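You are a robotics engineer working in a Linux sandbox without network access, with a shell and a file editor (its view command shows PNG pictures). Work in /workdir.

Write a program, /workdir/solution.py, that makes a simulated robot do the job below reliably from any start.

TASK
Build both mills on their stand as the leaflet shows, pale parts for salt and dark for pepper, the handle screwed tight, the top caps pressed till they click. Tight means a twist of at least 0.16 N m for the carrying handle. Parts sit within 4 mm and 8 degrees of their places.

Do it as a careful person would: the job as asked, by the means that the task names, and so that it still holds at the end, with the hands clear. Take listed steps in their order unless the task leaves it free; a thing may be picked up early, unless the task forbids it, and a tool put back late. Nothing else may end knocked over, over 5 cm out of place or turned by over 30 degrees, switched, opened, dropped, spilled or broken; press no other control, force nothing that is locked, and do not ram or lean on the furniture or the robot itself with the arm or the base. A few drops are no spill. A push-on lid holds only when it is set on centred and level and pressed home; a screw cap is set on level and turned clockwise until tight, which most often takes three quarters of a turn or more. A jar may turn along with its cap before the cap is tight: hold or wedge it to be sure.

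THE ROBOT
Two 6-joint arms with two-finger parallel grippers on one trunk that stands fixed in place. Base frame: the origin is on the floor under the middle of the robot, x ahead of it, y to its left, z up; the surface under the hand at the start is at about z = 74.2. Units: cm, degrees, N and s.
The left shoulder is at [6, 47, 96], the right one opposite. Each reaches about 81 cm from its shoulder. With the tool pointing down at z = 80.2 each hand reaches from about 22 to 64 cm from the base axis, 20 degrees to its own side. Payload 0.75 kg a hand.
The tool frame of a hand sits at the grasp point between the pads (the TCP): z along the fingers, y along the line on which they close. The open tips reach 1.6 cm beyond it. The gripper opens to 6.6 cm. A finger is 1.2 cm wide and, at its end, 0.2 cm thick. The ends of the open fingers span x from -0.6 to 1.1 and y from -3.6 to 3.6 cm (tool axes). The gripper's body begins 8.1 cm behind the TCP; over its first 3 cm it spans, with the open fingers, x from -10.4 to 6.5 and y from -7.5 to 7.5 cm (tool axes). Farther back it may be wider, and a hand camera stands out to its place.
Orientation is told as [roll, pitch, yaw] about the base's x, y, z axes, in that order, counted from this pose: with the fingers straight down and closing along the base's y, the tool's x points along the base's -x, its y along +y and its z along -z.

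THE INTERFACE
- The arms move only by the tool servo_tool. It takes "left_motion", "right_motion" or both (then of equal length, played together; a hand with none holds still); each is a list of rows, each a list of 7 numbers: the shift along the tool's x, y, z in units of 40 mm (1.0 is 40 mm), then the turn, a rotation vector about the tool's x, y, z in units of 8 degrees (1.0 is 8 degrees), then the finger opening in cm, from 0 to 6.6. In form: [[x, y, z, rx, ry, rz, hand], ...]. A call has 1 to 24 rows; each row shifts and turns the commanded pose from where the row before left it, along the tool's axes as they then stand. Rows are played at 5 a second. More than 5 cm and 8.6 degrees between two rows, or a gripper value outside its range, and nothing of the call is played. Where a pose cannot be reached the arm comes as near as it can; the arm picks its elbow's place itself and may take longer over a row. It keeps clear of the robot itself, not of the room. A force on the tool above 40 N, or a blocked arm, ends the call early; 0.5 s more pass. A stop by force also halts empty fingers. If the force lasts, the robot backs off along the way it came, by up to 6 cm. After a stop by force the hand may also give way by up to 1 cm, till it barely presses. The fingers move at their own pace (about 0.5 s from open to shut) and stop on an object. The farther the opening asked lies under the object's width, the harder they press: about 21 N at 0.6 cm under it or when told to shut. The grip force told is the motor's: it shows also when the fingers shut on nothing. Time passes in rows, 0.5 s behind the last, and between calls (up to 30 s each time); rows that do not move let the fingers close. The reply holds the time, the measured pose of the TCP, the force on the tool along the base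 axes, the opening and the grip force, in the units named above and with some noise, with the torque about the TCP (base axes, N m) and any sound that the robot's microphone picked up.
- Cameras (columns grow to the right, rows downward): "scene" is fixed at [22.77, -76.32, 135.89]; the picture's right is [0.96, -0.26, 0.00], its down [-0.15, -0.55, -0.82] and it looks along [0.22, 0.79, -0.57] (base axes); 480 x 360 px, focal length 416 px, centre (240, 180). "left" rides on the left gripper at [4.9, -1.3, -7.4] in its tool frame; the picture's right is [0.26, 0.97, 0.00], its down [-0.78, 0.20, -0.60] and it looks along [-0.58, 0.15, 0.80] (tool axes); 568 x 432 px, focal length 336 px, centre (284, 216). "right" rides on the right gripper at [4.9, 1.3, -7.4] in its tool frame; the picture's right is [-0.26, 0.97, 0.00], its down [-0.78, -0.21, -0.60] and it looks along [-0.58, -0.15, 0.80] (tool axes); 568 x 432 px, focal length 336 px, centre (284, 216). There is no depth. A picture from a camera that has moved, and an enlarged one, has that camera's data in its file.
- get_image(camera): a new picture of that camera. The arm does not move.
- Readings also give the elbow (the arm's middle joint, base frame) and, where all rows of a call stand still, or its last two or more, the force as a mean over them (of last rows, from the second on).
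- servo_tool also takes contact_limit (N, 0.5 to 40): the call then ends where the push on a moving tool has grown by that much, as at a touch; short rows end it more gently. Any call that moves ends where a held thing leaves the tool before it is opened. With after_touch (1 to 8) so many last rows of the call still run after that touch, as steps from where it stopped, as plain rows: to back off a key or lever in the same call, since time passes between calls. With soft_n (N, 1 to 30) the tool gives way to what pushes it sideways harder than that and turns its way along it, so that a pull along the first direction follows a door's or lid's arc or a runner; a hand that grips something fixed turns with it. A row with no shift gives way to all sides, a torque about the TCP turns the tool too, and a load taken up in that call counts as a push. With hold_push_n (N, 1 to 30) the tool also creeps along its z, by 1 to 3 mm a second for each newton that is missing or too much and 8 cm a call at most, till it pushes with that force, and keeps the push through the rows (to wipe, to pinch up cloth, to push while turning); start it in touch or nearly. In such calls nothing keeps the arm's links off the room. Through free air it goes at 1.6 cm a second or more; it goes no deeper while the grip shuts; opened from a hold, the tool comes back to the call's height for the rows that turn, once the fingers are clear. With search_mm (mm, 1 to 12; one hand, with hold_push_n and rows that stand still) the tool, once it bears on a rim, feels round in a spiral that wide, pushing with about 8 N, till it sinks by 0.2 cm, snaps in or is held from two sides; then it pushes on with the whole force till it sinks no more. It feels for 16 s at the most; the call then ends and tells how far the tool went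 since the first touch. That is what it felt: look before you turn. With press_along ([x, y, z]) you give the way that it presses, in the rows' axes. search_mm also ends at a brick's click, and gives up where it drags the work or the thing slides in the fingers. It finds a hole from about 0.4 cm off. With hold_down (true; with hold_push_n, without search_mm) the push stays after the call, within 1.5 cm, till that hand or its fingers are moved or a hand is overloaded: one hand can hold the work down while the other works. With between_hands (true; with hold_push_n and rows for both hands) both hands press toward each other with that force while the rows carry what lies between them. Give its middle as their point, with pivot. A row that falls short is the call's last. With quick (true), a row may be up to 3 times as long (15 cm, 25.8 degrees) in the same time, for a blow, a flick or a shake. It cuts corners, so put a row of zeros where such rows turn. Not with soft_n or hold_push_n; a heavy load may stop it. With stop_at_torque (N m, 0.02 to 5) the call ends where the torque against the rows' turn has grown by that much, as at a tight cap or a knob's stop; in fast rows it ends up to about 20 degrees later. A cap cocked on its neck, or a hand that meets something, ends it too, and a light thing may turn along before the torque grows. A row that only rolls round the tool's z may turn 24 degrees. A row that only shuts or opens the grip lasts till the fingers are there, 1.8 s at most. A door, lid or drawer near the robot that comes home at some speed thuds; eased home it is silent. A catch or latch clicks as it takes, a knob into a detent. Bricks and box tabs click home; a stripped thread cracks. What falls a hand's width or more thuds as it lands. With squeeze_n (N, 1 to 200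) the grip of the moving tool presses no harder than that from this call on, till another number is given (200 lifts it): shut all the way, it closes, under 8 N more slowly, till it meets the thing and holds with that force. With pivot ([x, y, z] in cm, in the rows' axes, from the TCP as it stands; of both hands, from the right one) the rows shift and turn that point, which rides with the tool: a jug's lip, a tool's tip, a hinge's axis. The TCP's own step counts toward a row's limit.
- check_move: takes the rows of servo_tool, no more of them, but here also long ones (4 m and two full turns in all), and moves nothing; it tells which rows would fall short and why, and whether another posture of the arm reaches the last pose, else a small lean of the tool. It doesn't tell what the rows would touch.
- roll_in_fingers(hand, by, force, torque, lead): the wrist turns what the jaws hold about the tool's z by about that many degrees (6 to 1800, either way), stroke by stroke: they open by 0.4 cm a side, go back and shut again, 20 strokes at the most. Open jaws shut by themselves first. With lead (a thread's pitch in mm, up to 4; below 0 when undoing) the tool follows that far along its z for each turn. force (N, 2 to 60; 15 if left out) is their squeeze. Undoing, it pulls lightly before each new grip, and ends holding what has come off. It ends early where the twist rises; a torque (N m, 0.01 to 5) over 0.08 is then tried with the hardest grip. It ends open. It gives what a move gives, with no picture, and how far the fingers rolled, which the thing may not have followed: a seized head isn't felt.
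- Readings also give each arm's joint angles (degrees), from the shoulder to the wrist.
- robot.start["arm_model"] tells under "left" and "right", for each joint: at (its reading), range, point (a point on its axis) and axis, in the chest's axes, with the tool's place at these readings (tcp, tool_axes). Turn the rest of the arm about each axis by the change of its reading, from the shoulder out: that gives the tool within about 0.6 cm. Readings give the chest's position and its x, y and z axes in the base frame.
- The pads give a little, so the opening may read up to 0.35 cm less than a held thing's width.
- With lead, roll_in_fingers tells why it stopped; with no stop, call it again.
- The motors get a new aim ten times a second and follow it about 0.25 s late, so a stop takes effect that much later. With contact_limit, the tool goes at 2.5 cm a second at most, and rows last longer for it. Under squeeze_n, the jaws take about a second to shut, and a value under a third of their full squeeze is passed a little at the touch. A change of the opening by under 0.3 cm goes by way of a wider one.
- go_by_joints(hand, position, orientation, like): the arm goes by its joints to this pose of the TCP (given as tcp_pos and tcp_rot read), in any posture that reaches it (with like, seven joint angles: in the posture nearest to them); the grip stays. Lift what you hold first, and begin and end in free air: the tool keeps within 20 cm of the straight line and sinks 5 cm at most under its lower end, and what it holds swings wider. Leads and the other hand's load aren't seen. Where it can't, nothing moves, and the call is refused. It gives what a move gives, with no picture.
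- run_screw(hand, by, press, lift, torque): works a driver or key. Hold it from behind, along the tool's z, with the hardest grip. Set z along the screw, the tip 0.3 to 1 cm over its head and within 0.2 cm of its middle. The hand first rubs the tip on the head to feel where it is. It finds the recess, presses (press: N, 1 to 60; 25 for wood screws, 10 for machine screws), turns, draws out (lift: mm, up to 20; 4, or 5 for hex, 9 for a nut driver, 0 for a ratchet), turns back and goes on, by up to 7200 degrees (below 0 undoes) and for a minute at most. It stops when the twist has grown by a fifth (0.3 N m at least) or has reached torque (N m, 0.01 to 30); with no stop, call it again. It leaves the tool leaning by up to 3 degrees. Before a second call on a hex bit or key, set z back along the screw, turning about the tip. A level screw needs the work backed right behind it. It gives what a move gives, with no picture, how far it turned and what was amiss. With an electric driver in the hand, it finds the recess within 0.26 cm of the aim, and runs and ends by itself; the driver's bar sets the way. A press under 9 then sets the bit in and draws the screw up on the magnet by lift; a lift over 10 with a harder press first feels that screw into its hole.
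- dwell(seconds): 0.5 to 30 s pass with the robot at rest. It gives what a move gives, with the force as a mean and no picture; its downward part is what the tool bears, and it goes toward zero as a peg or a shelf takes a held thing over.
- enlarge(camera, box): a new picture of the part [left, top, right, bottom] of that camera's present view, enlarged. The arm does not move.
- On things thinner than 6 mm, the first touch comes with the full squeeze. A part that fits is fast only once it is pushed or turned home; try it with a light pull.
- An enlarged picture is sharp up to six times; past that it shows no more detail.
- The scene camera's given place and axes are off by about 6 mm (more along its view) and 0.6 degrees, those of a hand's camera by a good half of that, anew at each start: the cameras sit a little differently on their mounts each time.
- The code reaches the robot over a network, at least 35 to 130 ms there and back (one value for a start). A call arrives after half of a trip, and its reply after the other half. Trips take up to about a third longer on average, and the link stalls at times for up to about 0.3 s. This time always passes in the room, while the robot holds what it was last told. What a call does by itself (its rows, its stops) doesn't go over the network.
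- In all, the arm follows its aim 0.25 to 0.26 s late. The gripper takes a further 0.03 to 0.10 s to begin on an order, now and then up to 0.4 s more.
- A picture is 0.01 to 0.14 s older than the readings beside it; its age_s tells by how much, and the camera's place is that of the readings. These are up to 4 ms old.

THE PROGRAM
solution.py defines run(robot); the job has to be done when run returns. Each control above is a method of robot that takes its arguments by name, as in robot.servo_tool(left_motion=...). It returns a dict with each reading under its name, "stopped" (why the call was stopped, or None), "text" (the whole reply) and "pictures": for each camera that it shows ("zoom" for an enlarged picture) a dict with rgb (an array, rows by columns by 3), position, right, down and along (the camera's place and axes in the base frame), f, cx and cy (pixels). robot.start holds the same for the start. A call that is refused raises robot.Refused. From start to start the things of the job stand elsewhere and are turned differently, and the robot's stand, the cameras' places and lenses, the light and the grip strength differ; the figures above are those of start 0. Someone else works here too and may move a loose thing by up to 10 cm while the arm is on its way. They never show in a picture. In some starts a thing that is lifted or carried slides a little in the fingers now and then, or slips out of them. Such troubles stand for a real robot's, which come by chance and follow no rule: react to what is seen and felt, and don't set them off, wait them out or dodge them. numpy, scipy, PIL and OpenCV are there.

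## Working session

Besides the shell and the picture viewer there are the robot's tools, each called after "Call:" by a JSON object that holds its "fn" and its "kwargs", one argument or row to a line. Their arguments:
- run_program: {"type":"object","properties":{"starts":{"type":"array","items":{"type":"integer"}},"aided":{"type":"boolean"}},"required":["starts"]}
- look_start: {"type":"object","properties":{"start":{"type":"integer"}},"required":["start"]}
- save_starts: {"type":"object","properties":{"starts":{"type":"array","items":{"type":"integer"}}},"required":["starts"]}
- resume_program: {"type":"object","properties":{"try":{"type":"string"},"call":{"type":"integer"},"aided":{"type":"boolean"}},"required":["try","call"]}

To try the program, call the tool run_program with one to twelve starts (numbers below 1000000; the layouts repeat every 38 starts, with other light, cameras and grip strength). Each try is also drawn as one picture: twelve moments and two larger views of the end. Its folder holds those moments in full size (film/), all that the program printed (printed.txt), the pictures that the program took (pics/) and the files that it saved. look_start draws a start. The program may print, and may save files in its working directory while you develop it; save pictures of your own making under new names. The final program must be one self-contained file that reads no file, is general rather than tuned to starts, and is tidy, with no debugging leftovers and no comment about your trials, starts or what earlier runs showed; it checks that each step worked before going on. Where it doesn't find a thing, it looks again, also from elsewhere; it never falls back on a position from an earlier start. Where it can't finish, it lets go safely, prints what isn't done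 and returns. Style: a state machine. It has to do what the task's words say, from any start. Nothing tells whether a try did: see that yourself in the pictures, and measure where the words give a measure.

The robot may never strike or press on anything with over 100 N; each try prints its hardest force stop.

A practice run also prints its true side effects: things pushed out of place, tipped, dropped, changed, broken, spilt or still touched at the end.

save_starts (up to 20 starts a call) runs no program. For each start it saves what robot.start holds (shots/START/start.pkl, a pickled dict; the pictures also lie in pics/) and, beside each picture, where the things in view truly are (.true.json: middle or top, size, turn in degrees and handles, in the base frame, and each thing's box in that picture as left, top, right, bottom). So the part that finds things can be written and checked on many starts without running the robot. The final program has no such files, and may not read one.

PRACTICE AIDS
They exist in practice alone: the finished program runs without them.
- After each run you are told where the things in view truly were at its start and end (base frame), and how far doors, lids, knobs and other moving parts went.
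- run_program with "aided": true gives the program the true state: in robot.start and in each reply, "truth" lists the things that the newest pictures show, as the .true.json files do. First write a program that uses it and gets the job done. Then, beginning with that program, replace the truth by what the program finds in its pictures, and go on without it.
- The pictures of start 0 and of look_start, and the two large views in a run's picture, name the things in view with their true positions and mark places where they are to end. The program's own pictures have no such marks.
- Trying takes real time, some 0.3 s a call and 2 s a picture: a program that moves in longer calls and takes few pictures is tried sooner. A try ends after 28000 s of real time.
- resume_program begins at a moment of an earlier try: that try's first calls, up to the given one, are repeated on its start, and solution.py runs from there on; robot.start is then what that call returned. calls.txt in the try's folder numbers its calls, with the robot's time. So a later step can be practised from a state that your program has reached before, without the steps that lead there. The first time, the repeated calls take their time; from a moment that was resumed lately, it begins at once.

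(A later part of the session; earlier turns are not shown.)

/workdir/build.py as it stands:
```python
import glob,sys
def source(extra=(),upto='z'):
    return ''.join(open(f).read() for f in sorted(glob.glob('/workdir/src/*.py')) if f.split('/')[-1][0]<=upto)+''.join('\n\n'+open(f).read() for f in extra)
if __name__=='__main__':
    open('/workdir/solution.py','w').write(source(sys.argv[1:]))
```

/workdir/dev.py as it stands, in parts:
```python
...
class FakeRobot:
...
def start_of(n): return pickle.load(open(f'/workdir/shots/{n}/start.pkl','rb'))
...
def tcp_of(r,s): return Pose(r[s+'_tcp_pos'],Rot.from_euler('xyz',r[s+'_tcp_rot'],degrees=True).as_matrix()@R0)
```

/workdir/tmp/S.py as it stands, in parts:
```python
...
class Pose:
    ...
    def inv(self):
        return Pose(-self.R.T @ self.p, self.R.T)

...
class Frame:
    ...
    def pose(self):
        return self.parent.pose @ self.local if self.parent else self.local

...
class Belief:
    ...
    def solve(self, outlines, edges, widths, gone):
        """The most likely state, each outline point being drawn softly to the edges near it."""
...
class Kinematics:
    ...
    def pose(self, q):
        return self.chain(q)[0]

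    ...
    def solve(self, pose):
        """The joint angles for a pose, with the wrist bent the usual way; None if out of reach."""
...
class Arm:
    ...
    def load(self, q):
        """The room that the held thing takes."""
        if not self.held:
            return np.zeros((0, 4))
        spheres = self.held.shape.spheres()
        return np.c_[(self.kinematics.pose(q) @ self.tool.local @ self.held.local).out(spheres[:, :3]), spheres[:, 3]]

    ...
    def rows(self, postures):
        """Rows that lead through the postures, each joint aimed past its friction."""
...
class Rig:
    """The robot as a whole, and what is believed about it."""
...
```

```bash
cd /workdir && cat exp/debug.py exp/aided.py exp/r1.py dev.py
```

```text
import pickle, builtins, os, time, traceback, sys
np.set_printoptions(precision=2,suppress=True,linewidth=200)
_out=open('out.txt','w')
def log(*a): builtins.print(*a,file=_out,flush=True)
class Spy:
    def __init__(s,robot): s.__dict__.update(robot=robot,start=robot.start,Refused=robot.Refused,n=0,last=None,truth=robot.start.get('truth'),moves=[])
    def __getattr__(s,name):
        def call(**k):
            r=getattr(s.robot,name)(**k); s.n+=1; s.last=r
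            if r.get('truth'): s.truth=r['truth']
            extra=[l for l in r['text'].split('\n') if l and not l.startswith(('left','right','t:','chest'))] if name not in('get_image','enlarge') else []
            if r.get('stopped') or extra: log('   !!',s.n,name,r.get('stopped'),[e[:200] for e in extra if not e.startswith('truth')])
            return r
        return call
def overlay(pic,things):
    im=pic.rgb.copy(); im[pic.blind>0,2]=np.minimum(im[pic.blind>0,2].astype(int)+35,255)
    for t in things:
        for u in Outline(pic,t,things,7.0).uv: cv2.circle(im,tuple(int(v) for v in np.round(u*8)),7,(255,0,0),-1,cv2.LINE_AA,3)
    return im if pic.camera.parent is None else im[::-1,::-1]
def truth_of(job,thing):
    c=[t for t in job.rig.robot.truth or [] if t['name'].split()[-1]==thing.kind]
    if not c: return ''
    t=min(c,key=lambda t:norm(t['centre']-thing.middle)); return 'true %s tilt %s err %s'%(t['centre'],t['tilt'],thing.middle-t['centre'])
os.makedirs('ov',exist_ok=True); os.makedirs('ck',exist_ok=True)
_observe=Job.observe
def observe(self,pictures,*a,**k):
    part=getattr(self,'part',None); n=self.rig.robot.n; b=part.pose if part else None
    if DUMP: checkpoint(self,'obs',pictures)
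    r=_observe(self,pictures,*a,**k)
    for i,p in enumerate(pictures):
        cv2.imwrite('ov/%04d_%d.jpg'%(n,i),overlay(p,self.things)[:,:,::-1])
    if part:
        show=[part]+([t for t in self.mill() if t is not part][-3:] if self.todo and part.parent else [])
        log('   see',n,*['%s:%s'%(t.kind,'/'.join('%.2f(%d)'%(o.support(),len(o)) for o in (Outline(p,t,self.things) for p in pictures))) for t in show],'moved',part.pose.p-b.p,'tilt %.1f'%np.degrees(np.arccos(min(1,part.pose.axis[2]))),truth_of(self,part))
    return r
Job.observe=observe
_settle=Rig.settle
def settle(self,arm,goal,point=np.zeros(3),**k):
    n=self.robot.n; e0=arm.tool.pose.out(point)-goal.out(point); r=_settle(self,arm,goal,point,**k)
    log('   settle',n,'+%d'%(self.robot.n-n),e0,'->',arm.tool.pose.out(point)-goal.out(point),np.degrees(arm.tool.pose.minus(goal)[3:]),r); return r
Rig.settle=settle
_play=Rig.play
def play(self,arm,postures,**k):
    q0,a0=arm.joints.q,arm.aim; r=_play(self,arm,postures,**k)
    self.robot.moves.append((arm.side,self.robot.n,q0,a0,np.array(postures)-arm.joints.local.angles,arm.joints.q,arm.aim,self.reply['t']))
    if VERBOSE: log('      play',self.robot.n,arm.side[0],len(postures),'err',arm.joints.pose.p-arm.kinematics.pose(postures[-1]).p,np.degrees(arm.posture-postures[-1]),'F',self.reply[arm.side+'_ft_force'],'M',self.reply[arm.side+'_ft_torque'],'w',arm.width,self.reply[arm.side+'_grasp_force'])
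    return r
Rig.play=play
VERBOSE=True; DUMP=False
class Pick(pickle.Pickler):
    def persistent_id(s,o): return 'robot' if isinstance(o,Spy) else None
    def reducer_override(s,o):
        if isinstance(o,type) and globals().get(o.__name__) is o and o.__module__!='builtins' and not o.__module__.startswith(('scipy','collections','itertools')): return eval,('__import__("builtins").NS["%s"]'%o.__name__,)
        return NotImplemented
builtins.NS=globals()
def checkpoint(job,name,extra=None):
    with open('ck/%04d_%s.pkl'%(job.rig.robot.n,name),'wb') as f: Pick(f).dump((job,name,job.rig.robot.n,extra))
def restore(path,spy):
    u=pickle.Unpickler(open(path,'rb')); u.persistent_load=lambda _:spy
    job,name,n,extra=u.load(); spy.n=n; return job,getattr(job,name)
def drive(job,state,stop=lambda job,state:False):
    t0=time.time()
    try:
        while state and not stop(job,state):
            log(job.rig.robot.n,state.__name__,job.todo[0][:] if job.todo else '','t=%.0f real=%.0f cpu=%.0f'%(job.rig.reply['t'],time.time()-t0,time.process_time()))
            checkpoint(job,state.__name__); name=state.__name__; state=job.advance(state) if hasattr(job,'advance') else state()
            if name=='choose' and hasattr(job,'grip'): log('   plan',job.arm.side,job.part.kind,job.part.pose.p,'lean %.0f heading %.0f'%(np.degrees(np.arccos(-job.grip.axis[2])),bearing(job.facing[:,0])))
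    except Exception: log(traceback.format_exc()); builtins.print(traceback.format_exc()[-300:])
    pickle.dump(job.rig.robot.moves,open('moves.pkl','wb'))
def survey(self):
    seen={}
    def learn():
        for t in self.rig.robot.truth:
            k=t['name'].split()[-1]
            if k in SHAPES and (t['name'],tuple(t['centre'])) not in seen and not any(o.kind==k and norm(o.middle-t['centre'])<1.5 for o in self.things):
                z=t['centre'][2]-SHAPES[k].height/2
                th=Thing(k,Pose([*t['centre'][:2],TABLE if z<TABLE+.3 else TABLE+RACK_FLOOR],turn_z(t['yaw']))); seen[t['name'],tuple(t['centre'])]=th
                th.mill={'salt':'salt','pepper':'pepper'}.get(t['name'].split()[0]); self.things.append(th); self.belief.loosen(th,standing(k))
                if k=='stand': self.stand=th
                if t['name']=='pepper spindle':
                    th=Thing('rack',Pose([*t['centre'][:2],TABLE],turn_z(t['yaw']))); self.things.append(th); self.belief.loosen(th,standing('rack',.2))
    learn()
    for arm in self.arms:
        self.go_home(self.rig.other(arm)); shots=[]; g=arm.sign
        for p,h,l in (([33,18,101],-30,0),([40,14,100],-45,-15),([36,12,101],5,-10),([42,18,99],-75,30),([42,16,98],-15,35)):
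            self.go(arm,Pose(np.array(p)*[1,g,1],leaning(h*g,l))); shots.append(self.rig.look(arm.camera)); learn(); self.observe(shots[-1:])
        pic=Picture(dict(rgb=np.max([s.rgb for s in shots],0),f=shots[0].f,cx=shots[0].centre[0]+.5,cy=shots[0].centre[1]+.5),arm.camera)
        fingers=Thing('open fingers',Pose(),arm.tool); b=arm.camera.local.p; self.belief.fit([pic],[fingers])
        log('fingers',Outline(pic,fingers).support(),b,arm.camera.local.p,np.degrees(arm.joints.local.angles)); cv2.imwrite('ov/fingers_%s.jpg'%arm.side,overlay(pic,[fingers])[:,:,::-1])
    for x,y in CAPS:
        if not any(t.kind=='cap' and norm(t.pose.p[:2]-[x,y])<2 for t in self.things):
            th=Thing('cap',Pose([x,y,TABLE])); self.things.append(th); self.belief.loosen(th,standing('cap',.3))
    log([(t.kind,t.pose.p) for t in self.things])
    return self.choose
Job.survey=survey
CAPS=[]
def grasp(self):
    arm, part, goal = self.arm, self.part, self.grasp_pose(); w=self.rig.other(arm)
    self.watch(w,part.middle,[part])
    self.rig.rest()
    self.rig.play(arm, line(arm, goal))
    self.rig.settle(arm, goal, FINGERTIP, across=0.12, height=0.08)
    self.observe([self.rig.look(arm.camera),self.rig.look(w.camera,part.middle,4)])
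    self.rig.grip(arm, 0); log('grip',arm.width,self.rig.reply[arm.side+'_grasp_force'])
    part.local = Pose(part.pose.p, self.facing)
    self.attach(part, arm.tool, np.diag(np.r_[0.15, 0.06, 0.15, np.radians([1.0, 2.0, 1.0])] ** 2))
    part.local.p[1] = 0
    arm.held = part
    for up in (0,1.5,1.5,0):
        if up: self.rig.play(arm, line(arm, lifted(arm.tool.pose, up)))
        else: self.rig.rest()
        self.belief.loosen(part,deviations(.15,.15,3,3))
        self.observe([self.rig.look(arm.camera),self.rig.look(w.camera,part.middle,4)]); log('inhand',part.local.p,part.local.axis,arm.width)
    self.go_home(w)
    return self.carry
Job.grasp=grasp
def run(robot):
    job=Job(Spy(robot)); job.todo=STEPS[1:3]
    drive(job,job.survey)
import pickle, numpy as np, cv2, json
from scipy.spatial.transform import Rotation as Rot
from PIL import Image
def camR(p): return np.array([p['right'],p['down'],p['along']]).T
def proj(p,X,R=None,C=None):
    R=camR(p) if R is None else R; C=p['position'] if C is None else C
    Q=(np.asarray(X,float)-C)@R
    return np.stack([p['cx']+p['f']*Q[...,0]/Q[...,2],p['cy']+p['f']*Q[...,1]/Q[...,2]],-1),Q[...,2]
def circ(c,r,z,n=48):
    a=np.linspace(0,2*np.pi,n,endpoint=False); return np.stack([c[0]+r*np.cos(a),c[1]+r*np.sin(a),z+0*a],1)
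def tile(ims,out,cols):
    h=max(i.shape[0] for i in ims); w=max(i.shape[1] for i in ims); rows=(len(ims)+cols-1)//cols
    M=np.zeros((h*rows,w*cols,3),np.uint8)
    for k,i in enumerate(ims):
        if i.ndim==2: i=np.dstack([i]*3)
        M[(k//cols)*h:(k//cols)*h+i.shape[0],(k%cols)*w:(k%cols)*w+i.shape[1]]=i
    Image.fromarray(M).save(out)
def loadpic(path):
    p=json.load(open(path.replace('.png','.json')))
    p={k:(np.array(v) if isinstance(v,list) else v) for k,v in p.items()}
    p['rgb']=np.array(Image.open(path).convert('RGB')); return p
import build
open('/workdir/tmp/S.py','w').write(build.source())
import sys; sys.path.insert(0,'/workdir/tmp')
import S
from S import *
np.set_printoptions(precision=2,suppress=True,linewidth=160)
def truth_things(T):
    out=[]
    for t in T:
        k=t['name'].split()[-1]; c=t['centre']; h=SHAPES[k].height
        z=c[2]-h/2
        if abs(z-TABLE)<0.11 and t['foot_top_z'][0]>74.05: z=TABLE
        th=Thing(k,Pose([c[0],c[1],z],turn_z(t['yaw']))); th.name=t['name']; th.tilt=t['tilt']; out.append(th)
    return out
class FakeRobot:
    def __init__(s,start): s.start=start
def start_of(n): return pickle.load(open(f'/workdir/shots/{n}/start.pkl','rb'))
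def prior(kind): return deviations(0.1,0.03,2 if kind=='head' else 0.15,0.4 if kind in('stand','rack') else 0.01)
def cam_pose(p):
    u,_,v=np.linalg.svd(camR(p)); return Pose(p['position'],u@v)
def draw(pic,things,scale=1,others=(),flip=False,col=(255,0,0),spacing=5.0):
    im=cv2.resize(pic.rgb,None,fx=scale,fy=scale,interpolation=cv2.INTER_CUBIC)
    b=cv2.resize(pic.blind,None,fx=scale,fy=scale,interpolation=cv2.INTER_NEAREST)>0
    im[b,2]=np.minimum(im[b,2].astype(int)+50,255)
    for t in things:
        o=Outline(pic,t,list(things)+list(others),spacing)
        for u in o.uv: cv2.circle(im,tuple(int(v) for v in np.round(((u+0.5)*scale-0.5)*8)),6,col,-1,cv2.LINE_AA,3)
    return np.ascontiguousarray(im[::-1,::-1]) if flip else im
def finger_mask(rgb):
    m=(rgb.max(2)<48).astype(np.uint8); m=cv2.morphologyEx(m,cv2.MORPH_OPEN,np.ones((9,9),np.uint8))
    n,l=cv2.connectedComponents(m); keep=[k for k in set(l[-1])|set(l[:,0])|set(l[:,-1]) if k]
    return cv2.dilate(np.isin(l,keep).astype(np.uint8),np.ones((9,9),np.uint8))
R0=np.diag([-1.,1,-1])
def tcp_of(r,s): return Pose(r[s+'_tcp_pos'],Rot.from_euler('xyz',r[s+'_tcp_rot'],degrees=True).as_matrix()@R0)
```

View /workdir/start0/pics/000_scene.png

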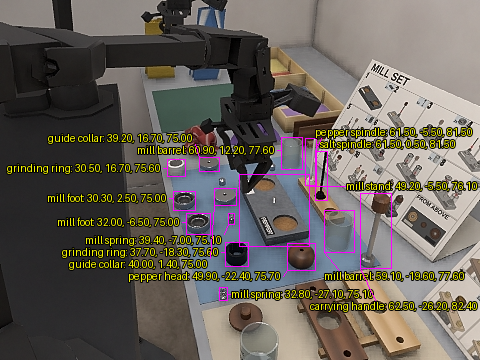

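```bash
cd /workdir && ls runs/ runs/012* runs/012*/ov | head -120; cat runs/012*/out.txt | head -120; ls pics tmp | head -100
```

```text
runs/:
002_start1
004_start0
005_start0
006_start0
006_start4
007_start0
008_start0
009_start0
009_start5
010_start0
010_start5
011_start0
012_start0
012_start1

runs/012_start0:
calls.txt
ck
film
film.png
moves.pkl
out.txt
ov
pics
printed.txt
solution.py

runs/012_start0/ov:
0003_0.jpg
0005_0.jpg
0007_0.jpg
0009_0.jpg
0011_0.jpg
0014_0.jpg
0016_0.jpg
0018_0.jpg
0020_0.jpg
0022_0.jpg
0025_0.jpg
0027_0.jpg
0037_0.jpg
0037_1.jpg
0041_0.jpg
0041_1.jpg
0044_0.jpg
0044_1.jpg
0047_0.jpg
0047_1.jpg
0050_0.jpg
0050_1.jpg
0056_0.jpg
0056_1.jpg
0061_0.jpg
0061_1.jpg
0076_0.jpg
0076_1.jpg
0079_0.jpg
0081_0.jpg
0086_0.jpg
0086_1.jpg
0090_0.jpg
0090_1.jpg
0093_0.jpg
0093_1.jpg
0096_0.jpg
0096_1.jpg
0099_0.jpg
0099_1.jpg
fingers_left.jpg
fingers_right.jpg

runs/012_start1:
calls.txt
ck
film
film.png
moves.pkl
out.txt
ov
pics
printed.txt
solution.py

runs/012_start1/ov:
0003_0.jpg
0005_0.jpg
0007_0.jpg
0009_0.jpg
0011_0.jpg
0014_0.jpg
0016_0.jpg
0018_0.jpg
0020_0.jpg
0022_0.jpg
0025_0.jpg
0027_0.jpg
0033_0.jpg
0033_1.jpg
0037_0.jpg
0037_1.jpg
0040_0.jpg
0040_1.jpg
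0043_0.jpg
0043_1.jpg
0046_0.jpg
0046_1.jpg
0052_0.jpg
0052_1.jpg
0063_0.jpg
0063_1.jpg
0072_0.jpg
0072_1.jpg
0075_0.jpg
0077_0.jpg
0082_0.jpg
0082_1.jpg
0086_0.jpg
0086_1.jpg
0089_0.jpg
0 survey ('foot', 'salt') t=0 real=0 cpu=0
      play 1 r 9 err [ 0.02 -0.06  0.16] [-0.02 -0.36 -0.01 -0.15 -0.08 -0.01] F [5.6, 4.9, 4.6] M [-0.08, 0.02, -0.03] w 6.58 0.1
      play 2 l 7 err [-0.08 -0.04 -0.15] [-0.07  0.02  0.26 -0.1  -0.23 -0.47] F [8.3, -10.6, 2.5] M [0.21, 0.21, 0.01] w 6.58 0.0
      play 4 l 5 err [-0.02 -0.12  0.34] [-0.07 -0.09 -0.57 -0.13  0.24  0.35] F [-13.1, 13.5, -5.3] M [-0.24, -0.15, -0.04] w 6.58 0.0
      play 6 l 10 err [ 0.06  0.03 -0.52] [-0.09  0.53  0.14  0.4  -0.08  0.21] F [12.5, -14.0, 3.6] M [0.28, 0.16, -0.01] w 6.58 0.2
      play 8 l 17 err [-0.11  0.08  0.15] [ 0.09 -0.28  0.1  -0.12  0.29 -0.32] F [10.8, -7.0, 1.8] M [0.24, 0.25, -0.11] w 6.58 0.1
      play 10 l 12 err [-0.01  0.02  0.12] [ 0.11 -0.29  0.21 -0.21 -0.35  0.26] F [9.0, -9.1, 0.0] M [0.2, 0.24, 0.18] w 6.58 0.0
fingers 0.979611776504931 [ 4.65 -1.27 -7.54] [ 4.69 -1.42 -7.24] [ 1.4   0.1  -0.6  -2.61  1.99  4.73]
      play 12 l 11 err [-0.1  -0.05  0.01] [-0.38 -0.66  0.52  0.15 -0.67 -0.6 ] F [5.0, -6.5, 1.8] M [-0.14, -0.32, -0.01] w 6.58 0.1
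      play 13 r 8 err [-0.27 -0.22 -0.21] [ 0.13 -0.3   0.8  -0.12 -0.05 -0.33] F [-7.1, -9.2, -5.1] M [0.13, -0.2, 0.04] w 6.58 0.0
      play 15 r 6 err [ 0.16  0.08 -0.04] [-0.07  0.24 -0.4   0.02 -0.12  0.46] F [-15.9, -14.3, -7.3] M [0.25, -0.15, -0.01] w 6.58 0.0
      play 17 r 10 err [ 0.3   0.08 -0.26] [-0.07  0.98 -1.07 -0.29  0.54 -0.37] F [14.1, 13.8, 5.0] M [-0.27, 0.12, 0.04] w 6.58 0.0
      play 19 r 17 err [-0.24  0.02  0.17] [ 0.2  -0.56  0.48  0.   -0.22  0.67] F [11.0, 7.5, 2.9] M [-0.15, 0.21, 0.11] w 6.58 0.0
      play 21 r 12 err [-0.04 -0.06 -0.07] [-0.16 -0.12  0.25  0.42 -0.28 -0.35] F [5.7, 4.7, 1.7] M [-0.09, 0.15, -0.09] w 6.58 0.1
fingers 0.989138846376376 [ 4.8   1.26 -7.52] [ 4.69  1.29 -7.33] [-0.8  -0.28  0.08  2.25  0.21 -2.91]
[('stand', array([49.25, -5.5 , 74.26])), ('foot', array([30.17,  2.52, 74.12])), ('spindle', array([61.48,  0.56, 74.67])), ('spring', array([39.38, -7.04, 74.13])), ('ring', array([30.42, 16.7 , 74.15])), ('barrel', array([60.9 , 12.29, 74.19])), ('collar', array([39.21, 16.68, 74.14])), ('head', array([51.95, 17.75, 74.17])), ('foot', array([31.99, -6.45, 74.1 ])), ('spindle', array([61.49, -5.47, 74.69])), ('rack', array([61.51, -5.48, 74.15])), ('spring', array([ 32.78, -27.16,  74.15])), ('ring', array([ 37.7 , -18.33,  74.16])), ('barrel', array([ 59.13, -19.64,  74.14])), ('collar', array([39.96,  1.42, 74.18])), ('head', array([ 49.97, -22.5 ,  74.15])), ('handle', array([ 62.59, -26.25,  74.17])), ('cap', array([40.83,  8.04, 74.16]))]
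22 choose ('foot', 'salt') t=35 real=62 cpu=3
   plan left foot [30.17  2.52 74.12] lean 20 heading -61
22 approach ('foot', 'salt') t=35 real=62 cpu=4
      play 23 r 11 err [-0.29 -0.01  0.34] [ 0.77 -1.02  0.08 -0.41  0.17  1.01] F [4.4, 5.8, 4.7] M [0.14, -0.23, -0.03] w 6.58 0.0
      play 24 l 15 err [0.34 0.1  0.06] [ 0.37  0.09 -0.34  0.16  0.36  0.5 ] F [-4.3, 8.2, 3.0] M [0.32, 0.12, -0.02] w 6.58 0.0
   see 25 foot:0.60(325) moved [ 0.06 -0.13 -0.03] tilt 0.1 true [30.3, 2.5, 75.0] tilt 0 err [-0.07 -0.11 -0.01]
      play 26 l 6 err [-0.17 -0.11  0.06] [-0.38  0.   -0.21  0.78  0.38 -0.69] F [-3.9, 8.9, 3.7] M [0.29, 0.21, 0.05] w 6.58 0.1
   see 27 foot:0.63(381) moved [ 0.   -0.   -0.02] tilt 0.2 true [30.3, 2.5, 75.0] tilt 0 err [-0.07 -0.12 -0.04]
27 grasp ('foot', 'salt') t=44 real=78 cpu=4
      play 28 r 13 err [ 0.77 -0.24  0.37] [-0.67 -0.48 -0.35  2.88  1.32 -3.44] F [0.0, 2.3, 3.0] M [-0.13, -0.16, -0.21] w 6.58 0.2
      play 30 l 4 err [-0.12 -0.11  0.08] [-0.15 -0.03 -0.18 -0.18  0.29  0.27] F [-5.6, 8.4, 4.6] M [0.35, 0.09, -0.02] w 6.58 0.1
      play 31 l 1 err [-0.01 -0.06 -0.1 ] [-0.05  0.16 -0.02  0.07 -0.26 -0.24] F [2.1, -1.5, 4.8] M [0.31, 0.19, 0.03] w 6.58 0.1
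      play 32 l 1 err [ 0.02  0.34 -0.29] [ 0.24  0.15  0.27 -0.23  0.15  0.54] F [2.1, -5.4, -6.0] M [-0.25, -0.21, -0.07] w 6.58 0.1
      play 33 l 1 err [ 0.08  0.14 -0.17] [ 0.13  0.13  0.19  0.12 -0.27 -0.26] F [2.5, -4.2, -6.6] M [0.34, 0.12, 0.01] w 6.58 0.1
      play 34 l 1 err [-0.17 -0.01 -0.13] [-0.19  0.14 -0.03  0.1   0.14 -0.04] F [-0.3, 1.6, -7.0] M [-0.3, -0.1, 0.01] w 6.58 0.0
      play 35 l 1 err [-0.09  0.01 -0.03] [-0.17  0.01  0.03  0.5   0.1  -0.7 ] F [0.9, -2.3, -5.4] M [0.21, 0.15, 0.02] w 6.58 0.1
   settle 30 +5 [-0.11 -0.11  0.07] -> [-0.09  0.01 -0.04] [ 0.22 -0.03  0.16] True
   see 37 foot:0.58(408)/0.61(151) moved [-0.02  0.03  0.02] tilt 0.2 true [30.3, 2.5, 75.0] tilt 0 err [-0.08 -0.09 -0.02]
grip 5.06 21.0
   see 41 foot:0.58(374)/0.61(172) stand:0.58(150)/0.00(0) moved [-0.01  0.02  0.14] tilt 2.1 true [30.3, 2.3, 75.2] tilt 1 err [-0.11  0.07 -0.03]
inhand [ 1.39 -0.    2.16] [-0.35  0.03 -0.94] 5.06
      play 42 l 2 err [ 0.07  0.03 -0.24] [-0.    0.32 -0.03  0.48 -0.26 -0.77] F [1.7, -2.1, -8.2] M [-0.32, -0.12, 0.04] w 5.06 21.0
   see 44 foot:0.58(373)/0.63(164) stand:0.63(150)/0.00(0) moved [0.01 0.04 0.01] tilt 1.7 true [30.3, 2.4, 76.4] tilt 1 err [-0.03  0.03  0.04]
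inhand [1.4  0.   2.14] [-0.36  0.02 -0.93] 5.06
      play 45 l 2 err [-0.07  0.07 -0.1 ] [-0.02  0.08  0.02 -0.09  0.19  0.09] F [0.2, 0.4, -8.7] M [-0.3, -0.13, -0.02] w 5.06 20.8
   see 47 foot:0.57(372)/0.66(155) stand:0.64(151)/0.00(0) moved [ 0.01 -0.02 -0.  ] tilt 2.0 true [30.3, 2.5, 77.8] tilt 1 err [-0.09 -0.01  0.03]
inhand [1.38 0.   2.16] [-0.35  0.03 -0.94] 5.06
   see 50 foot:0.58(371)/0.63(163) stand:0.63(151)/0.00(0) moved [ 0.01 -0.02 -0.01] tilt 1.8 true [30.3, 2.4, 77.9] tilt 1 err [-0.07  0.01  0.01]
inhand [1.36 0.   2.18] [-0.35  0.02 -0.94] 5.06
      play 51 r 13 err [-0.06 -0.27 -0.08] [-0.57 -0.71  0.64  0.14 -0.31 -0.21] F [-0.5, 0.5, -7.5] M [0.06, -0.24, 0.0] w 6.58 0.0
51 carry ('foot', 'salt') t=65 real=115 cpu=7
      play 52 l 14 err [-0.22 -0.27  0.83] [-0.16 -1.1   0.67 -0.61 -0.27  0.54] F [1.9, -2.4, 3.3] M [0.3, 0.17, 0.02] w 5.06 21.6
52 align ('foot', 'salt') t=69 real=119 cpu=7
      play 53 l 4 err [-0.17  0.01 -0.41] [-0.11  0.21  0.35  0.03 -0.35 -0.21] F [-5.2, 5.1, 3.0] M [0.27, 0.27, 0.04] w 5.06 21.2
      play 54 r 14 err [-0.11 -0.03 -0.11] [-0.09  0.14 -0.06  0.03  0.53 -0.36] F [-9.4, -6.6, 1.3] M [-0.13, 0.18, 0.21] w 6.58 0.1
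   see 56 foot:0.59(372)/0.67(165) stand:0.49(106)/0.72(269) moved [ 0.05 -0.1  -0.07] tilt 0.2 true [50.0, 1.8, 77.8] tilt 1 err [-0.01  0.14 -0.05]
      play 58 l 1 err [-0.25  0.11 -0.23] [-0.12  0.17 -0.08  0.05  0.75 -0.28] F [5.7, -5.9, -3.0] M [0.14, 0.15, -0.01] w 5.06 21.4
      play 59 l 1 err [ 0.02 -0.01 -0.04] [-0.02  0.07 -0.04  0.1  -0.08 -0.08] F [2.2, -2.0, -2.6] M [0.22, 0.23, 0.04] w 5.06 21.4
   settle 57 +2 [-0.02 -0.11 -0.15] -> [ 0.03 -0.01 -0.04] [0.26 0.13 0.19] True
   see 61 foot:0.60(373)/0.67(175) stand:0.53(104)/0.71(271) moved [ 0.02 -0.01 -0.  ] tilt 0.2 true [50.0, 1.9, 77.9] tilt 1 err [ 0.08  0.12 -0.08]
      play 63 l 1 err [-0.16  0.19 -0.39] [ 0.02  0.06  0.56 -0.02 -0.15  0.2 ] F [12.0, -13.1, -3.3] M [0.17, 0.27, 0.04] w 5.06 21.4
      play 64 l 1 err [ 0.15 -0.21  0.22] [ 0.01  0.19 -0.72 -0.18  0.16  0.06] F [-2.8, 1.8, -4.3] M [0.25, 0.08, 0.0] w 5.06 21.3
      play 65 l 1 err [-0.12  0.07 -0.21] [ 0.   -0.03  0.45 -0.15 -0.27  0.04] F [8.6, -10.1, -3.7] M [-0.21, -0.18, -0.04] w 5.06 20.8
      play 66 l 1 err [ 0.31 -0.18  0.3 ] [ 0.01  0.1  -0.62  0.35 -0.18 -0.17] F [9.4, -10.8, -3.1] M [0.19, 0.29, 0.04] w 5.06 20.2
      play 67 l 1 err [-0.1   0.07 -0.21] [ 0.01  0.    0.37 -0.12 -0.22  0.06] F [5.0, -5.5, -1.1] M [-0.22, -0.26, -0.08] w 5.06 21.0
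      play 68 l 1 err [ 0.07 -0.06  0.14] [ 0.02  0.08 -0.42 -0.07  0.28  0.37] F [2.5, -2.1, -2.0] M [0.28, 0.16, 0.02] w 5.06 20.8
      play 69 l 1 err [-0.11  0.05 -0.31] [-0.01  0.01  0.6  -0.12 -0.58  0.14] F [2.0, -2.2, -2.0] M [-0.02, -0.14, -0.05] w 5.06 21.0
      play 70 l 1 err [ 0.09 -0.16  0.28] [-0.01  0.13 -0.81 -0.13  0.58  0.14] F [-6.1, 8.0, -2.5] M [-0.26, -0.19, 0.0] w 5.06 20.7
   settle 62 +8 [ 0.08 -0.07  0.02] -> [ 0.09 -0.16  0.28] [-0.09  0.01 -0.13] False
70 lower ('foot', 'salt') t=85 real=141 cpu=8
      play 71 l 2 err [ 0.09 -0.02 -0.08] [ 0.05  0.07  0.09  0.02 -0.44  0.07] F [-8.9, 11.1, 4.4] M [-0.03, -0.03, -0.07] w 5.06 20.5
      play 72 l 2 err [-0.04 -0.02  0.07] [-0.04  0.03 -0.24  0.01  0.4   0.04] F [4.4, -4.9, 1.2] M [0.3, 0.22, 0.01] w 5.03 21.5
72 release ('foot', 'salt') t=87 real=143 cpu=8
      play 74 l 6 err [-0.39  0.41 -1.5 ] [-0.04  1.05  0.63  0.17 -0.06 -0.32] F [11.7, -13.2, -5.1] M [-0.19, -0.26, -0.1] w 6.54 0.1
74 inspect ('foot', 'salt') t=90 real=146 cpu=8
   see 76 foot:0.63(352)/0.60(291) stand:0.69(168)/0.63(264) moved [-0.05 -0.03 -0.17] tilt 1.1 true [49.9, 1.9, 76.7] tilt 0 err [ 0.07  0.12 -0.01]
76 choose ('foot', 'pepper') t=90 real=149 cpu=9
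   plan right foot [31.96 -6.49 74.1 ] lean 20 heading 57
76 approach ('foot', 'pepper') t=90 real=149 cpu=9
      play 77 l 19 err [-0.3  -0.05  0.08] [-0.66 -1.02  0.58  0.1  -0.41 -0.52] F [5.1, -5.7, 2.1] M [-0.15, -0.31, -0.02] w 6.54 0.1
      play 78 r 8 err [0.23 0.14 0.02] [-0.14  0.3  -0.56 -0.03  0.21 -0.17] F [2.2, 2.7, 5.6] M [-0.24, 0.18, -0.05] w 6.58 0.2
   see 79 foot:0.71(323) moved [ 0.02 -0.04 -0.03] tilt 0.4 true [32.0, -6.5, 75.0] tilt 0 err [-0.01 -0.02 -0.03]
      play 80 r 5 err [-0.17  0.15 -0.  ] [ 0.45  0.12 -0.32 -1.    0.47  1.59] F [-6.3, -10.2, 2.7] M [-0.24, 0.18, -0.04] w 6.58 0.0
   see 81 foot:0.68(381) moved [ 0.02  0.01 -0.01] tilt 0.4 true [32.0, -6.5, 75.0] tilt 0 err [ 0.   -0.01 -0.04]
81 grasp ('foot', 'pepper') t=99 real=159 cpu=10
      play 82 l 14 err [-0.06  0.31  0.24] [-0.28 -0.71  0.33 -1.17  0.96  1.06] F [-1.9, 1.1, 2.7] M [0.25, -0.16, 0.21] w 6.54 0.1
      play 84 r 4 err [-0.07  0.01 -0.  ] [ 0.1  -0.03  0.05 -0.15 -0.    0.4 ] F [-6.6, -9.0, 4.4] M [-0.29, 0.13, 0.03] w 6.58 0.1
   settle 84 +0 [-0.07  0.02  0.01] -> [-0.07  0.02  0.01] [-0.    0.03 -0.16] True
   see 86 foot:0.64(409)/0.58(162) moved [-0.04 -0.03  0.02] tilt 0.4 true [32.0, -6.5, 75.0] tilt 0 err [-0.04 -0.04 -0.02]
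grip 5.04 20.8
   see 90 foot:0.62(371)/0.54(171) stand:0.74(86)/0.00(0) moved [0.05 0.06 0.06] tilt 0.6 true [32.1, -6.4, 75.1] tilt 0 err [-0.11 -0.04 -0.05]
inhand [ 1.39 -0.01  2.12] [-0.36  0.   -0.93] 5.04
      play 91 r 2 err [ 0.07 -0.   -0.24] [-0.01  0.36 -0.06 -0.35 -0.31  0.14] F [2.7, 4.1, -7.0] M [0.23, -0.14, 0.02] w 5.04 21.1
   see 93 foot:0.62(373)/0.61(160) stand:0.78(86)/0.00(0) moved [-0.   -0.02  0.02] tilt 1.9 true [32.2, -6.4, 76.4] tilt 0 err [-0.11 -0.09 -0.07]
inhand [ 1.41 -0.    2.1 ] [-0.35 -0.03 -0.94] 5.04
      play 94 r 2 err [ 0.01 -0.11  0.12] [-0.03 -0.25  0.14 -0.28  0.19  0.77] F [-1.0, -1.5, -6.4] M [0.22, -0.18, 0.1] w 0.55 0.0
   see 96 foot:0.23(231)/0.13(236) stand:0.89(5)/0.74(157) moved [0.16 0.06 0.2 ] tilt 1.1 true [32.1, -6.5, 75.0] tilt 0 err [ 0.12 -0.03  3.16]
inhand [ 1.19 -0.12  1.96] [-0.33 -0.01 -0.94] 0.55
   see 99 foot:0.21(241)/0.16(252) stand:0.59(5)/0.76(181) moved [ 0.18 -0.08 -0.04] tilt 1.8 true [32.1, -6.5, 75.0] tilt 0 err [ 0.27 -0.04  3.18]
inhand [ 1.17 -0.32  2.02] [-0.32  0.01 -0.95] 0.0
   !! 100 servo_tool stopped in row 1 (right hand): the held thing left the tool; the commanded pose is now the measured one ['stopped in row 1 (right hand): the held thing left the tool; the commanded pose is now the measured one']
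      play 100 l 14 err [ -3.22 -25.55 -18.63] [-36.41  45.72   2.05  56.76 -61.03 -70.84] F [0.3, 0.3, 1.4] M [0.24, -0.16, 0.23] w 6.54 0.0
Traceback (most recent call last):
  File "solution.py", line 1313, in drive
    checkpoint(job,state.__name__); name=state.__name__; state=job.advance(state) if hasattr(job,'advance') else state()
                                                                                                                 ~~~~~^^
  File "solution.py", line 1365, in grasp
    self.go_home(w)
    ~~~~~~~~~~~~^^^
  File "solution.py", line 1083, in go_home
    self.go(arm, home)
    ~~~~~~~^^^^^^^^^^^
  File "solution.py", line 1078, in go
    raise Trouble(f"the {arm.side} arm has no free way")
<run_path>.Trouble: the left arm has no free way

0 survey ('foot', 'salt') t=0 real=0 cpu=0
      play 1 r 9 err [ 0.05 -0.04 -0.07] [-0.07  0.07  0.09 -0.1  -0.11  0.2 ] F [5.4, 4.0, 4.4] M [-0.1, 0.22, -0.05] w 6.61 0.0
      play 2 l 7 err [-0.03 -0.07 -0.1 ] [-0.01  0.05  0.12 -0.18 -0.22 -0.04] F [9.6, -11.1, 4.0] M [0.2, 0.19, 0.05] w 6.61 0.2
      play 4 l 6 err [-0.07 -0.04  0.35] [-0.   -0.45  0.04 -0.24 -0.05 -0.34] F [-15.7, 15.3, -6.6] M [-0.27, -0.18, 0.0] w 6.61 0.0
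      play 6 l 10 err [ 0.07  0.08 -0.45] [0.06 0.53 0.04 0.19 0.13 0.49] F [13.7, -14.1, 5.5] M [0.29, 0.15, -0.01] w 6.61 0.0
      play 8 l 17 err [-0.09  0.    0.24] [ 0.17 -0.25  0.   -0.6   0.32  0.24] F [12.7, -8.5, 1.5] M [0.2, 0.25, -0.16] w 6.61 0.1
      play 10 l 12 err [0.02 0.04 0.08] [ 0.08 -0.29  0.41  0.27 -0.63 -0.19] F [9.0, -10.4, 0.0] M [0.19, 0.17, 0.17] w 6.61 0.1
fingers 0.9815425290006453 [ 5.03 -1.19 -7.41] [ 4.97 -1.31 -7.1 ] [ 0.86  0.15 -0.44 -1.61  1.36  2.31]
pics:

tmp:
S.py
m.png
m2.png
occ.npy
poses.pkl
s
zooms.pkl
```

```bash
cd /workdir && cat t14.py exp/fric.py; head -c 1500 runs/012_start1/calls.txt; sed -n 30,36p runs/012_start1/calls.txt | cut -c1-400
```

```text
from dev import *
import re
D=[]
def levers(K,q):
    t,p,a=K.chain(q); u=np.array([np.cos(q[0]),np.sin(q[0]),0]); return [(x-K.shoulder)@u for x in (p[2],p[3],t.p)]
for run in ('011_start0','012_start0','012_start1'):
    st=start_of(int(run.split('start')[1])); rig=Rig(FakeRobot(st)); cmd={a.side:tcp_of(st,a.side) for a in rig.arms}
    for s,n,q0,a0,P,q1,a1,t in pickle.load(open(f'runs/{run}/moves.pkl','rb')):
        a=rig.arms[s=='right']; a.joints.q=q0; a.aim=a0; a.rows(P); K=a.kinematics
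        cmd[s]=cmd[s]@K.pose(a0).inv()@K.pose(a.aim)
        if norm(q1-P[-1])>0.15: break
        P=np.vstack([q0,P]); d=np.degrees(q1-P[max(-4,-len(P))])
        D.append((q1,d,np.degrees(K.solve(cmd[s])-q1),levers(K,q1),len(P)))
for n in (0,5):
    st=start_of(n); LOG=pickle.load(open(f'runs/010_start{n}/log.pkl','rb'))
    for a in Rig(FakeRobot(st)).arms:
        last=None; K=a.kinematics
        for tag,c,r in LOG:
            q=K.angles(r[a.side+'_joint angles'])
            if last is not None and tag[0]=='rand': D.append((q,np.degrees(q-last),np.degrees(c[a.side]-q),levers(K,q),3))
            last=q
Q,Dq,L,R,N=[np.array(x) for x in zip(*D)]
ims=[]
def plot(x,y,c,xs,ys):
    im=np.full((400,500,3),255,np.uint8)
    for k in np.arange(-2,2.1,.5): cv2.line(im,(0,int(200-k/ys*200)),(500,int(200-k/ys*200)),(220,220,220) if k else (0,0,0))
    for a,b,k,n in zip(x,y,c,N): cv2.circle(im,(int((a-xs[0])/(xs[1]-xs[0])*500),int(200-b/ys*200)),3,k,-1 if n>2 else 1)
    ims.append(im)
col=lambda j:[(255,0,0) if d>.25 else (0,0,255) if d<-.25 else (190,190,190) for d in Dq[:,j]]
for j in (0,1,2,4):
    x=(R[:,2],R[:,1],R[:,2]-R[:,0],0,R[:,2]-R[:,1])[j]; plot(x,L[:,j],col(j),((20,70),(10,60),(15,50),0,(-10,20))[j],(1,2.4,1.2,0,1.2)[j])
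    for sg in (1,-1):
        m=(Dq[:,j]*sg>.25)&(N>2); A=np.c_[np.ones(m.sum()),R[m,0],R[m,1]-R[m,0],R[m,2]-R[m,1]]; c=np.linalg.lstsq(A,L[m,j],rcond=None)[0]; print(j,sg,m.sum(),c*[1,10,10,10],np.std(A@c-L[m,j]),L[m,j].std())
tile(ims,'tmp/m.png',4)
import pickle
def tcp_of(r,s): return Pose(r[s+'_tcp_pos'],Rotation.from_euler('xyz',r[s+'_tcp_rot'],degrees=True).as_matrix()@DOWNWARD)
def row(a,b,w): return [float(v) for v in np.r_[a.into(b.p)/4,np.degrees(rotvec(a.R.T@b.R))/8,w]]
def run(robot):
    st=robot.start; sides=('left','right')
    K={s:Kinematics(st['arm_model'][s],np.array(st['chest position'])) for s in sides}
    cmd={s:tcp_of(st,s) for s in sides}; LOG=[]
    def go(qs,n,tag):
        rows={}
        for s in sides:
            q0=K[s].solve(cmd[s]); rows[s+'_motion']=[]
            for i in range(n):
                p=K[s].pose(q0+(qs[s]-q0)*(i+1)/n); rows[s+'_motion'].append(row(cmd[s],p,6.6)); cmd[s]=p
        r=robot.servo_tool(**rows); LOG.append((tag,dict(qs),r)); pickle.dump(LOG,open('log.pkl','wb')); return r
    rng=np.random.default_rng(0)
    for b,(p,h,l) in enumerate((([46,-16,98],38,40),([62,-16,100],29,58),([33,-24,88],43,35))):
        base={s:K[s].solve(Pose(np.array(p)*[1,g,1],leaning(h*g,l))) for s,g in zip(sides,(-1,1))}
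        go(base,14,('base',b))
        r=robot.dwell(seconds=2); LOG.append((('dwell',b),base,r))
        for k in range(16):
            q={s:base[s]+np.radians(rng.normal(size=6)*1.5) for s in sides}
            go(q,3,('rand',b))
            if k%4==0:
                for d in (0.5,3): r=robot.dwell(seconds=d); LOG.append((('dwell',b),q,r))
        if b<2:
            go({s:base[s]-np.radians(1) for s in sides},3,('ramp',b))
            for k in list(np.arange(0,1.51,.1))+list(np.arange(1.4,-1.51,-.1))+list(np.arange(-1.3,1.6,.2)):
                go({s:base[s]+np.radians(k) for s in sides},1,('ramp',b))
1 2.4 s servo_tool
2 4.3 s servo_tool
3 4.4 s get_image
4 6.5 s servo_tool
5 6.5 s get_image
6 9.3 s servo_tool
7 9.3 s get_image
8 13.6 s servo_tool
9 13.6 s get_image
10 16.9 s servo_tool
11 16.9 s get_image
12 20.0 s servo_tool
13 22.1 s servo_tool
14 22.2 s get_image
15 24.2 s servo_tool
16 24.4 s get_image
17 27.3 s servo_tool
18 27.3 s get_image
19 31.7 s servo_tool
20 31.8 s get_image
21 35.0 s servo_tool
22 35.1 s get_image
23 38.7 s servo_tool
24 42.6 s servo_tool
25 42.7 s get_image
26 44.9 s servo_tool
27 44.9 s get_image
28 48.1 s servo_tool
29 49.1 s dwell
30 50.5 s servo_tool
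31 51.2 s servo_tool
32 51.3 s get_image
33 51.3 s enlarge
34 53.5 s servo_tool
35 54.5 s dwell
36 54.6 s get_image
37 54.6 s enlarge
38 56.1 s servo_tool
39 56.1 s get_image
40 56.1 s enlarge
41 57.7 s servo_tool
42 57.7 s get_image
43 57.8 s enlarge
44 59.4 s dwell
45 59.4 s get_image
46 59.4 s enlarge
47 62.9 s servo_tool
48 65.8 s servo_tool
49 67.3 s servo_tool
50 70.5 s servo_tool
51 70.6 s get_image
52 70.7 s enlarge
53 72.2 s dwell
54 72.9 s servo_tool
55 73.7 s servo_tool
56 74.4 s servo_tool
57 75.2 s servo_tool
58 75.9 s servo_tool
59 76.9 s servo_tool
60 77.6 s servo_tool
61 78.4 s servo_tool
62 78.4 s get_image
63 78.5 s enlarge
64 80.0 s dwell
65 80.7 s servo_tool
66 81.6 s servo_tool
67 82.5 s servo_tool
68 83.3 s servo_tool
69 85.0 s servo_tool
70 86.8 s servo_tool
71 86.8 s get_image
72 86.9 s enlarge
73 92.2 s servo_tool
74 93.9 s servo_tool
75 93.9 s get_image
76 96.0 s s30 50.5 s servo_tool
31 51.2 s servo_tool
32 51.3 s get_image
33 51.3 s enlarge
34 53.5 s servo_tool
35 54.5 s dwell
36 54.6 s get_image
```

```bash
cd /workdir && cat > t15.py <<'E'
from dev import *
import sys
for run in sys.argv[1:]:
    st=start_of(int(run.split('start')[1])%38); rig=Rig(FakeRobot(st)); cmd={a.side:tcp_of(st,a.side) for a in rig.arms}
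    for s,n,q0,a0,P,q1,a1,t in pickle.load(open(f'runs/{run}/moves.pkl','rb')):
        a=rig.arms[s=='right']; a.joints.q=q0; a.aim=a0; a.rows(P); K=a.kinematics
        c0=K.solve(cmd[s]); cmd[s]=cmd[s]@K.pose(a0).inv()@K.pose(a.aim); c1=K.solve(cmd[s])
        if len(P)<=2: print(n,s[0],len(P),' | '.join('%5.2f %5.2f %5.2f %5.2f'%tuple(np.degrees([(P[-1]-q0)[j],(c1-c0)[j],(q1-q0)[j],(c1-q1)[j]])) for j in (0,1,2,4)))
E
python3 t15.py 012_start0 012_start1
```

```text
31 l 1  0.15  0.15  0.10  0.15 |  0.03  0.04  0.19  0.37 |  0.11  0.89  0.09  0.82 | -0.14 -0.14 -0.40 -0.70
32 l 1  0.04  0.04  0.28 -0.09 | -0.16 -1.72 -0.01 -1.34 |  0.02  0.04  0.29  0.57 |  0.25  0.70  0.40 -0.40
33 l 1 -0.20 -0.42 -0.07 -0.44 | -0.18 -0.20 -0.05 -1.48 | -0.21 -0.79 -0.02 -0.20 | -0.24 -0.69 -0.50 -0.59
34 l 1 -0.15 -0.15 -0.34 -0.25 | -0.14 -0.15  0.00 -1.63 | -0.13 -0.13 -0.16 -0.17 |  0.18  0.60  0.32 -0.31
35 l 1  0.17  0.39  0.00  0.14 | -0.12 -0.12 -0.11 -1.64 | -0.05 -0.05 -0.02 -0.19 | -0.01 -0.10  0.09 -0.50
42 l 2  0.00  0.01 -0.00 -0.09 | -1.92 -1.93 -1.60 -1.90 | -0.02  0.07 -0.05  0.10 |  1.94  2.18  1.67 -0.01
45 l 2  0.00  0.01 -0.02 -0.07 | -1.86 -1.87 -1.78 -1.99 | -0.14 -0.21 -0.12  0.00 |  2.00  2.00  2.18 -0.20
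58 l 1  0.09  0.10 -0.02  0.28 | -0.17 -1.77  0.01 -1.52 |  0.02  0.30 -0.06  0.42 |  0.28  0.61  1.03 -0.66
59 l 1  0.10  0.10  0.09  0.29 | -0.13 -0.14 -0.06 -1.61 | -0.04 -0.26 -0.08  0.24 | -0.62 -0.90 -0.69 -0.86
63 l 1 -0.02 -0.20 -0.00  0.07 | -0.06 -0.05 -0.01 -1.63 |  0.13  0.70  0.69  0.32 |  0.14  0.57 -0.01 -0.23
64 l 1 -0.01 -0.05 -0.00  0.02 | -0.20 -0.23 -0.01 -1.84 | -0.23 -0.86 -0.95  0.41 | -0.20 -0.87 -0.04 -1.06
65 l 1 -0.00 -0.02 -0.00 -0.00 |  0.00  0.12 -0.03 -1.70 |  0.28  0.87  0.73  0.55 |  0.31  0.98  0.04 -0.12
66 l 1 -0.00 -0.01  0.01 -0.01 | -0.12 -0.14 -0.02 -1.81 | -0.09 -0.77 -0.71  0.50 | -0.12 -0.90 -0.30 -0.72
67 l 1 -0.03 -0.10 -0.02 -0.10 |  0.03  1.01  0.03 -0.83 |  0.32  0.94  0.70  0.74 |  0.50  0.96  0.29 -0.04
68 l 1  0.00  0.01  0.02 -0.11 | -0.12 -0.65 -0.05 -1.43 | -0.08 -0.79 -0.50  0.45 | -0.10 -0.68  0.18 -0.90
69 l 1 -0.01 -0.02 -0.02 -0.11 |  0.02  0.58  0.03 -0.89 |  0.19  0.89  0.79  0.56 | -0.04 -0.04 -0.62 -0.31
70 l 1  0.01  0.04 -0.00 -0.07 | -0.18 -0.66 -0.05 -1.49 | -0.19 -0.83 -1.00  0.74 |  0.14  0.33  0.72 -0.70
71 l 2 -0.04 -0.10  0.01 -0.18 |  0.79  2.66  0.86  0.31 |  0.03  0.25  0.12  0.86 | -0.76 -1.05 -1.20 -0.55
72 l 2 -0.00 -0.00 -0.04 -0.14 | -0.03 -0.74 -0.00 -0.43 |  0.90  1.27  0.66  1.47 | -0.59 -0.72 -0.20 -1.07
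91 r 2  0.00 -0.07 -0.01  0.61 | -2.04 -3.63 -1.68 -0.77 | -0.02  0.03 -0.08 -0.20 |  2.06  2.23  1.75 -0.17
94 r 2  0.00 -0.04 -0.03  0.60 | -1.98 -2.00 -2.23 -0.53 | -0.14 -0.31  0.00 -0.51 |  2.12  2.10  2.31 -0.38
31 l 1  0.00  0.00  0.02  0.07 |  0.01  0.02  0.09  0.79 |  0.06  0.88 -0.14  0.76 |  0.28  0.69  0.68 -0.33
38 l 2  0.00  0.01  0.06  0.01 | -1.85 -3.44 -0.90 -1.81 |  0.05  0.18  0.19  0.47 |  1.79  1.78  1.65 -0.09
41 l 2  0.00  0.01 -0.00  0.02 | -1.82 -1.83 -1.59 -2.05 | -0.01 -0.23 -0.03  0.26 |  1.83  1.82  2.18 -0.45
54 l 1 -0.07 -0.25  0.02 -0.20 |  0.12  0.15  0.11  0.60 | -0.00 -0.02  0.07  0.21 |  0.06  0.23  0.25 -0.06
55 l 1 -0.08 -0.08 -0.18 -0.09 |  0.03  0.03  0.07  0.55 | -0.12 -0.34 -0.11 -0.02 | -0.13 -0.58  0.20 -0.84
56 l 1  0.07  0.30  0.16  0.05 |  0.00 -0.00  0.10  0.44 | -0.11 -0.10 -0.49  0.36 | -0.21 -0.21 -0.09 -0.95
57 l 1 -0.05 -0.18  0.02 -0.15 | -0.00 -0.09  0.04  0.32 |  0.13  0.85  0.39  0.82 |  0.20  1.15  0.48 -0.29
58 l 1 -0.09 -0.09 -0.13 -0.11 | -0.08 -1.53  0.00 -1.21 | -0.15 -0.88  0.09 -0.15 | -0.42 -0.85 -0.51 -0.63
59 l 1  0.02  0.09 -0.02  0.00 | -0.11 -0.12 -0.03 -1.30 | -0.16 -0.15 -0.66  0.36 | -0.03 -0.04  0.17 -0.84
60 l 1  0.04  0.13  0.02  0.10 |  0.02  0.72  0.00 -0.59 |  0.22  0.97  0.77  0.55 |  0.17  0.85  0.15 -0.14
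61 l 1  0.03  0.05 -0.00  0.15 | -0.10 -0.66 -0.01 -1.23 | -0.24 -0.89 -0.41  0.06 | -0.38 -0.91 -0.27 -0.78
65 l 1  0.01  0.01 -0.00  0.13 |  0.00  0.02 -0.03 -1.13 |  0.04  0.51  0.04  0.55 |  0.29  0.61  0.41 -0.35
66 l 1  0.00  0.00 -0.01  0.14 |  0.03  0.87  0.01 -0.27 | -0.01 -0.07 -0.04  0.52 | -0.11 -0.56  0.07 -0.98
67 l 2  0.02  0.02  0.02  0.14 |  0.76  1.64  0.83  0.54 |  0.21  0.47  0.05  0.94 | -1.08 -1.06 -1.15 -0.89
68 l 1  0.01  0.01  0.02  0.13 |  0.29  0.31  0.33  0.52 |  0.04  0.03  0.11  0.86 | -0.16 -0.15 -0.47 -0.57
87 r 2  0.00 -0.02  0.02  0.16 | -2.02 -3.65 -1.49 -1.77 | -0.02 -0.03 -0.09 -0.06 |  2.04  2.53  2.21 -0.04
90 r 2  0.00 -0.01 -0.02  0.17 | -1.97 -1.98 -1.96 -1.79 | -0.12 -0.36 -0.32 -0.10 |  2.09  2.13  2.30 -0.21
103 r 1  0.12  0.26  0.09  0.22 |  0.20  0.32  0.34  0.22 |  0.23  1.21  0.42  0.63 | -0.06 -0.34  0.00 -0.44
104 r 1  0.06  0.06  0.11  0.16 | -0.13 -1.79 -0.02 -1.55 | -0.18 -0.96 -0.47  0.15 | -0.11 -0.11  0.02 -0.57
105 r 1 -0.02 -0.09 -0.01  0.08 | -0.05 -0.04  0.01 -1.60 |  0.14  0.89  0.56  0.48 |  0.10  0.80  0.18  0.05
106 r 1 -0.02 -0.05 -0.00  0.03 | -0.12 -0.13 -0.08 -1.66 | -0.25 -0.96 -0.38 -0.11 | -0.33 -0.76 -0.07 -0.63
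110 r 1  0.03  0.11  0.03  0.12 |  0.00  0.01  0.04 -1.65 |  0.15  0.79  0.48  0.36 |  0.12  0.78  0.08  0.16
111 r 1  0.05  0.11 -0.01  0.24 | -0.08 -0.09 -0.07 -1.68 | -0.19 -0.93 -0.23 -0.33 | -0.18 -0.71 -0.21 -0.35
112 r 1  0.07  0.07  0.02  0.28 | -0.01 -0.00 -0.02 -1.66 |  0.01  0.09 -0.25 -0.00 |  0.08  0.58  0.13  0.09
113 r 1  0.04  0.04  0.11  0.21 |  0.04  1.37  0.02 -0.32 |  0.16  0.65  0.38  0.27 |  0.08  0.14  0.19  0.04
114 r 1 -0.06 -0.33 -0.13  0.01 | -0.02 -0.39 -0.03 -0.67 | -0.11 -0.88 -0.30 -0.32 | -0.26 -0.66 -0.39 -0.23
115 r 1  0.08  0.25  0.02  0.25 |  0.04  0.58  0.05 -0.14 |  0.13  0.91  0.03  0.56 |  0.21  0.67  0.45 -0.00
116 r 1  0.05  0.05  0.01  0.28 |  0.00  0.03  0.00 -0.11 |  0.05  0.05  0.24  0.37 | -0.17 -0.60 -0.18 -0.43
117 r 1  0.02  0.02  0.10  0.20 | -0.03 -0.79 -0.02 -0.88 | -0.10 -0.83 -0.54  0.08 | -0.14 -0.15  0.08 -0.66
118 r 2 -0.05 -0.21 -0.00 -0.01 |  1.05  2.18  1.02  0.28 | -0.16 -0.29 -0.00 -0.21 | -0.66 -0.66 -0.91 -0.41
119 r 2 -0.06 -0.09 -0.03 -0.08 |  0.28  0.30  0.32  0.26 |  0.52  1.51  0.53  0.77 | -0.68 -0.69 -0.49 -0.62
```

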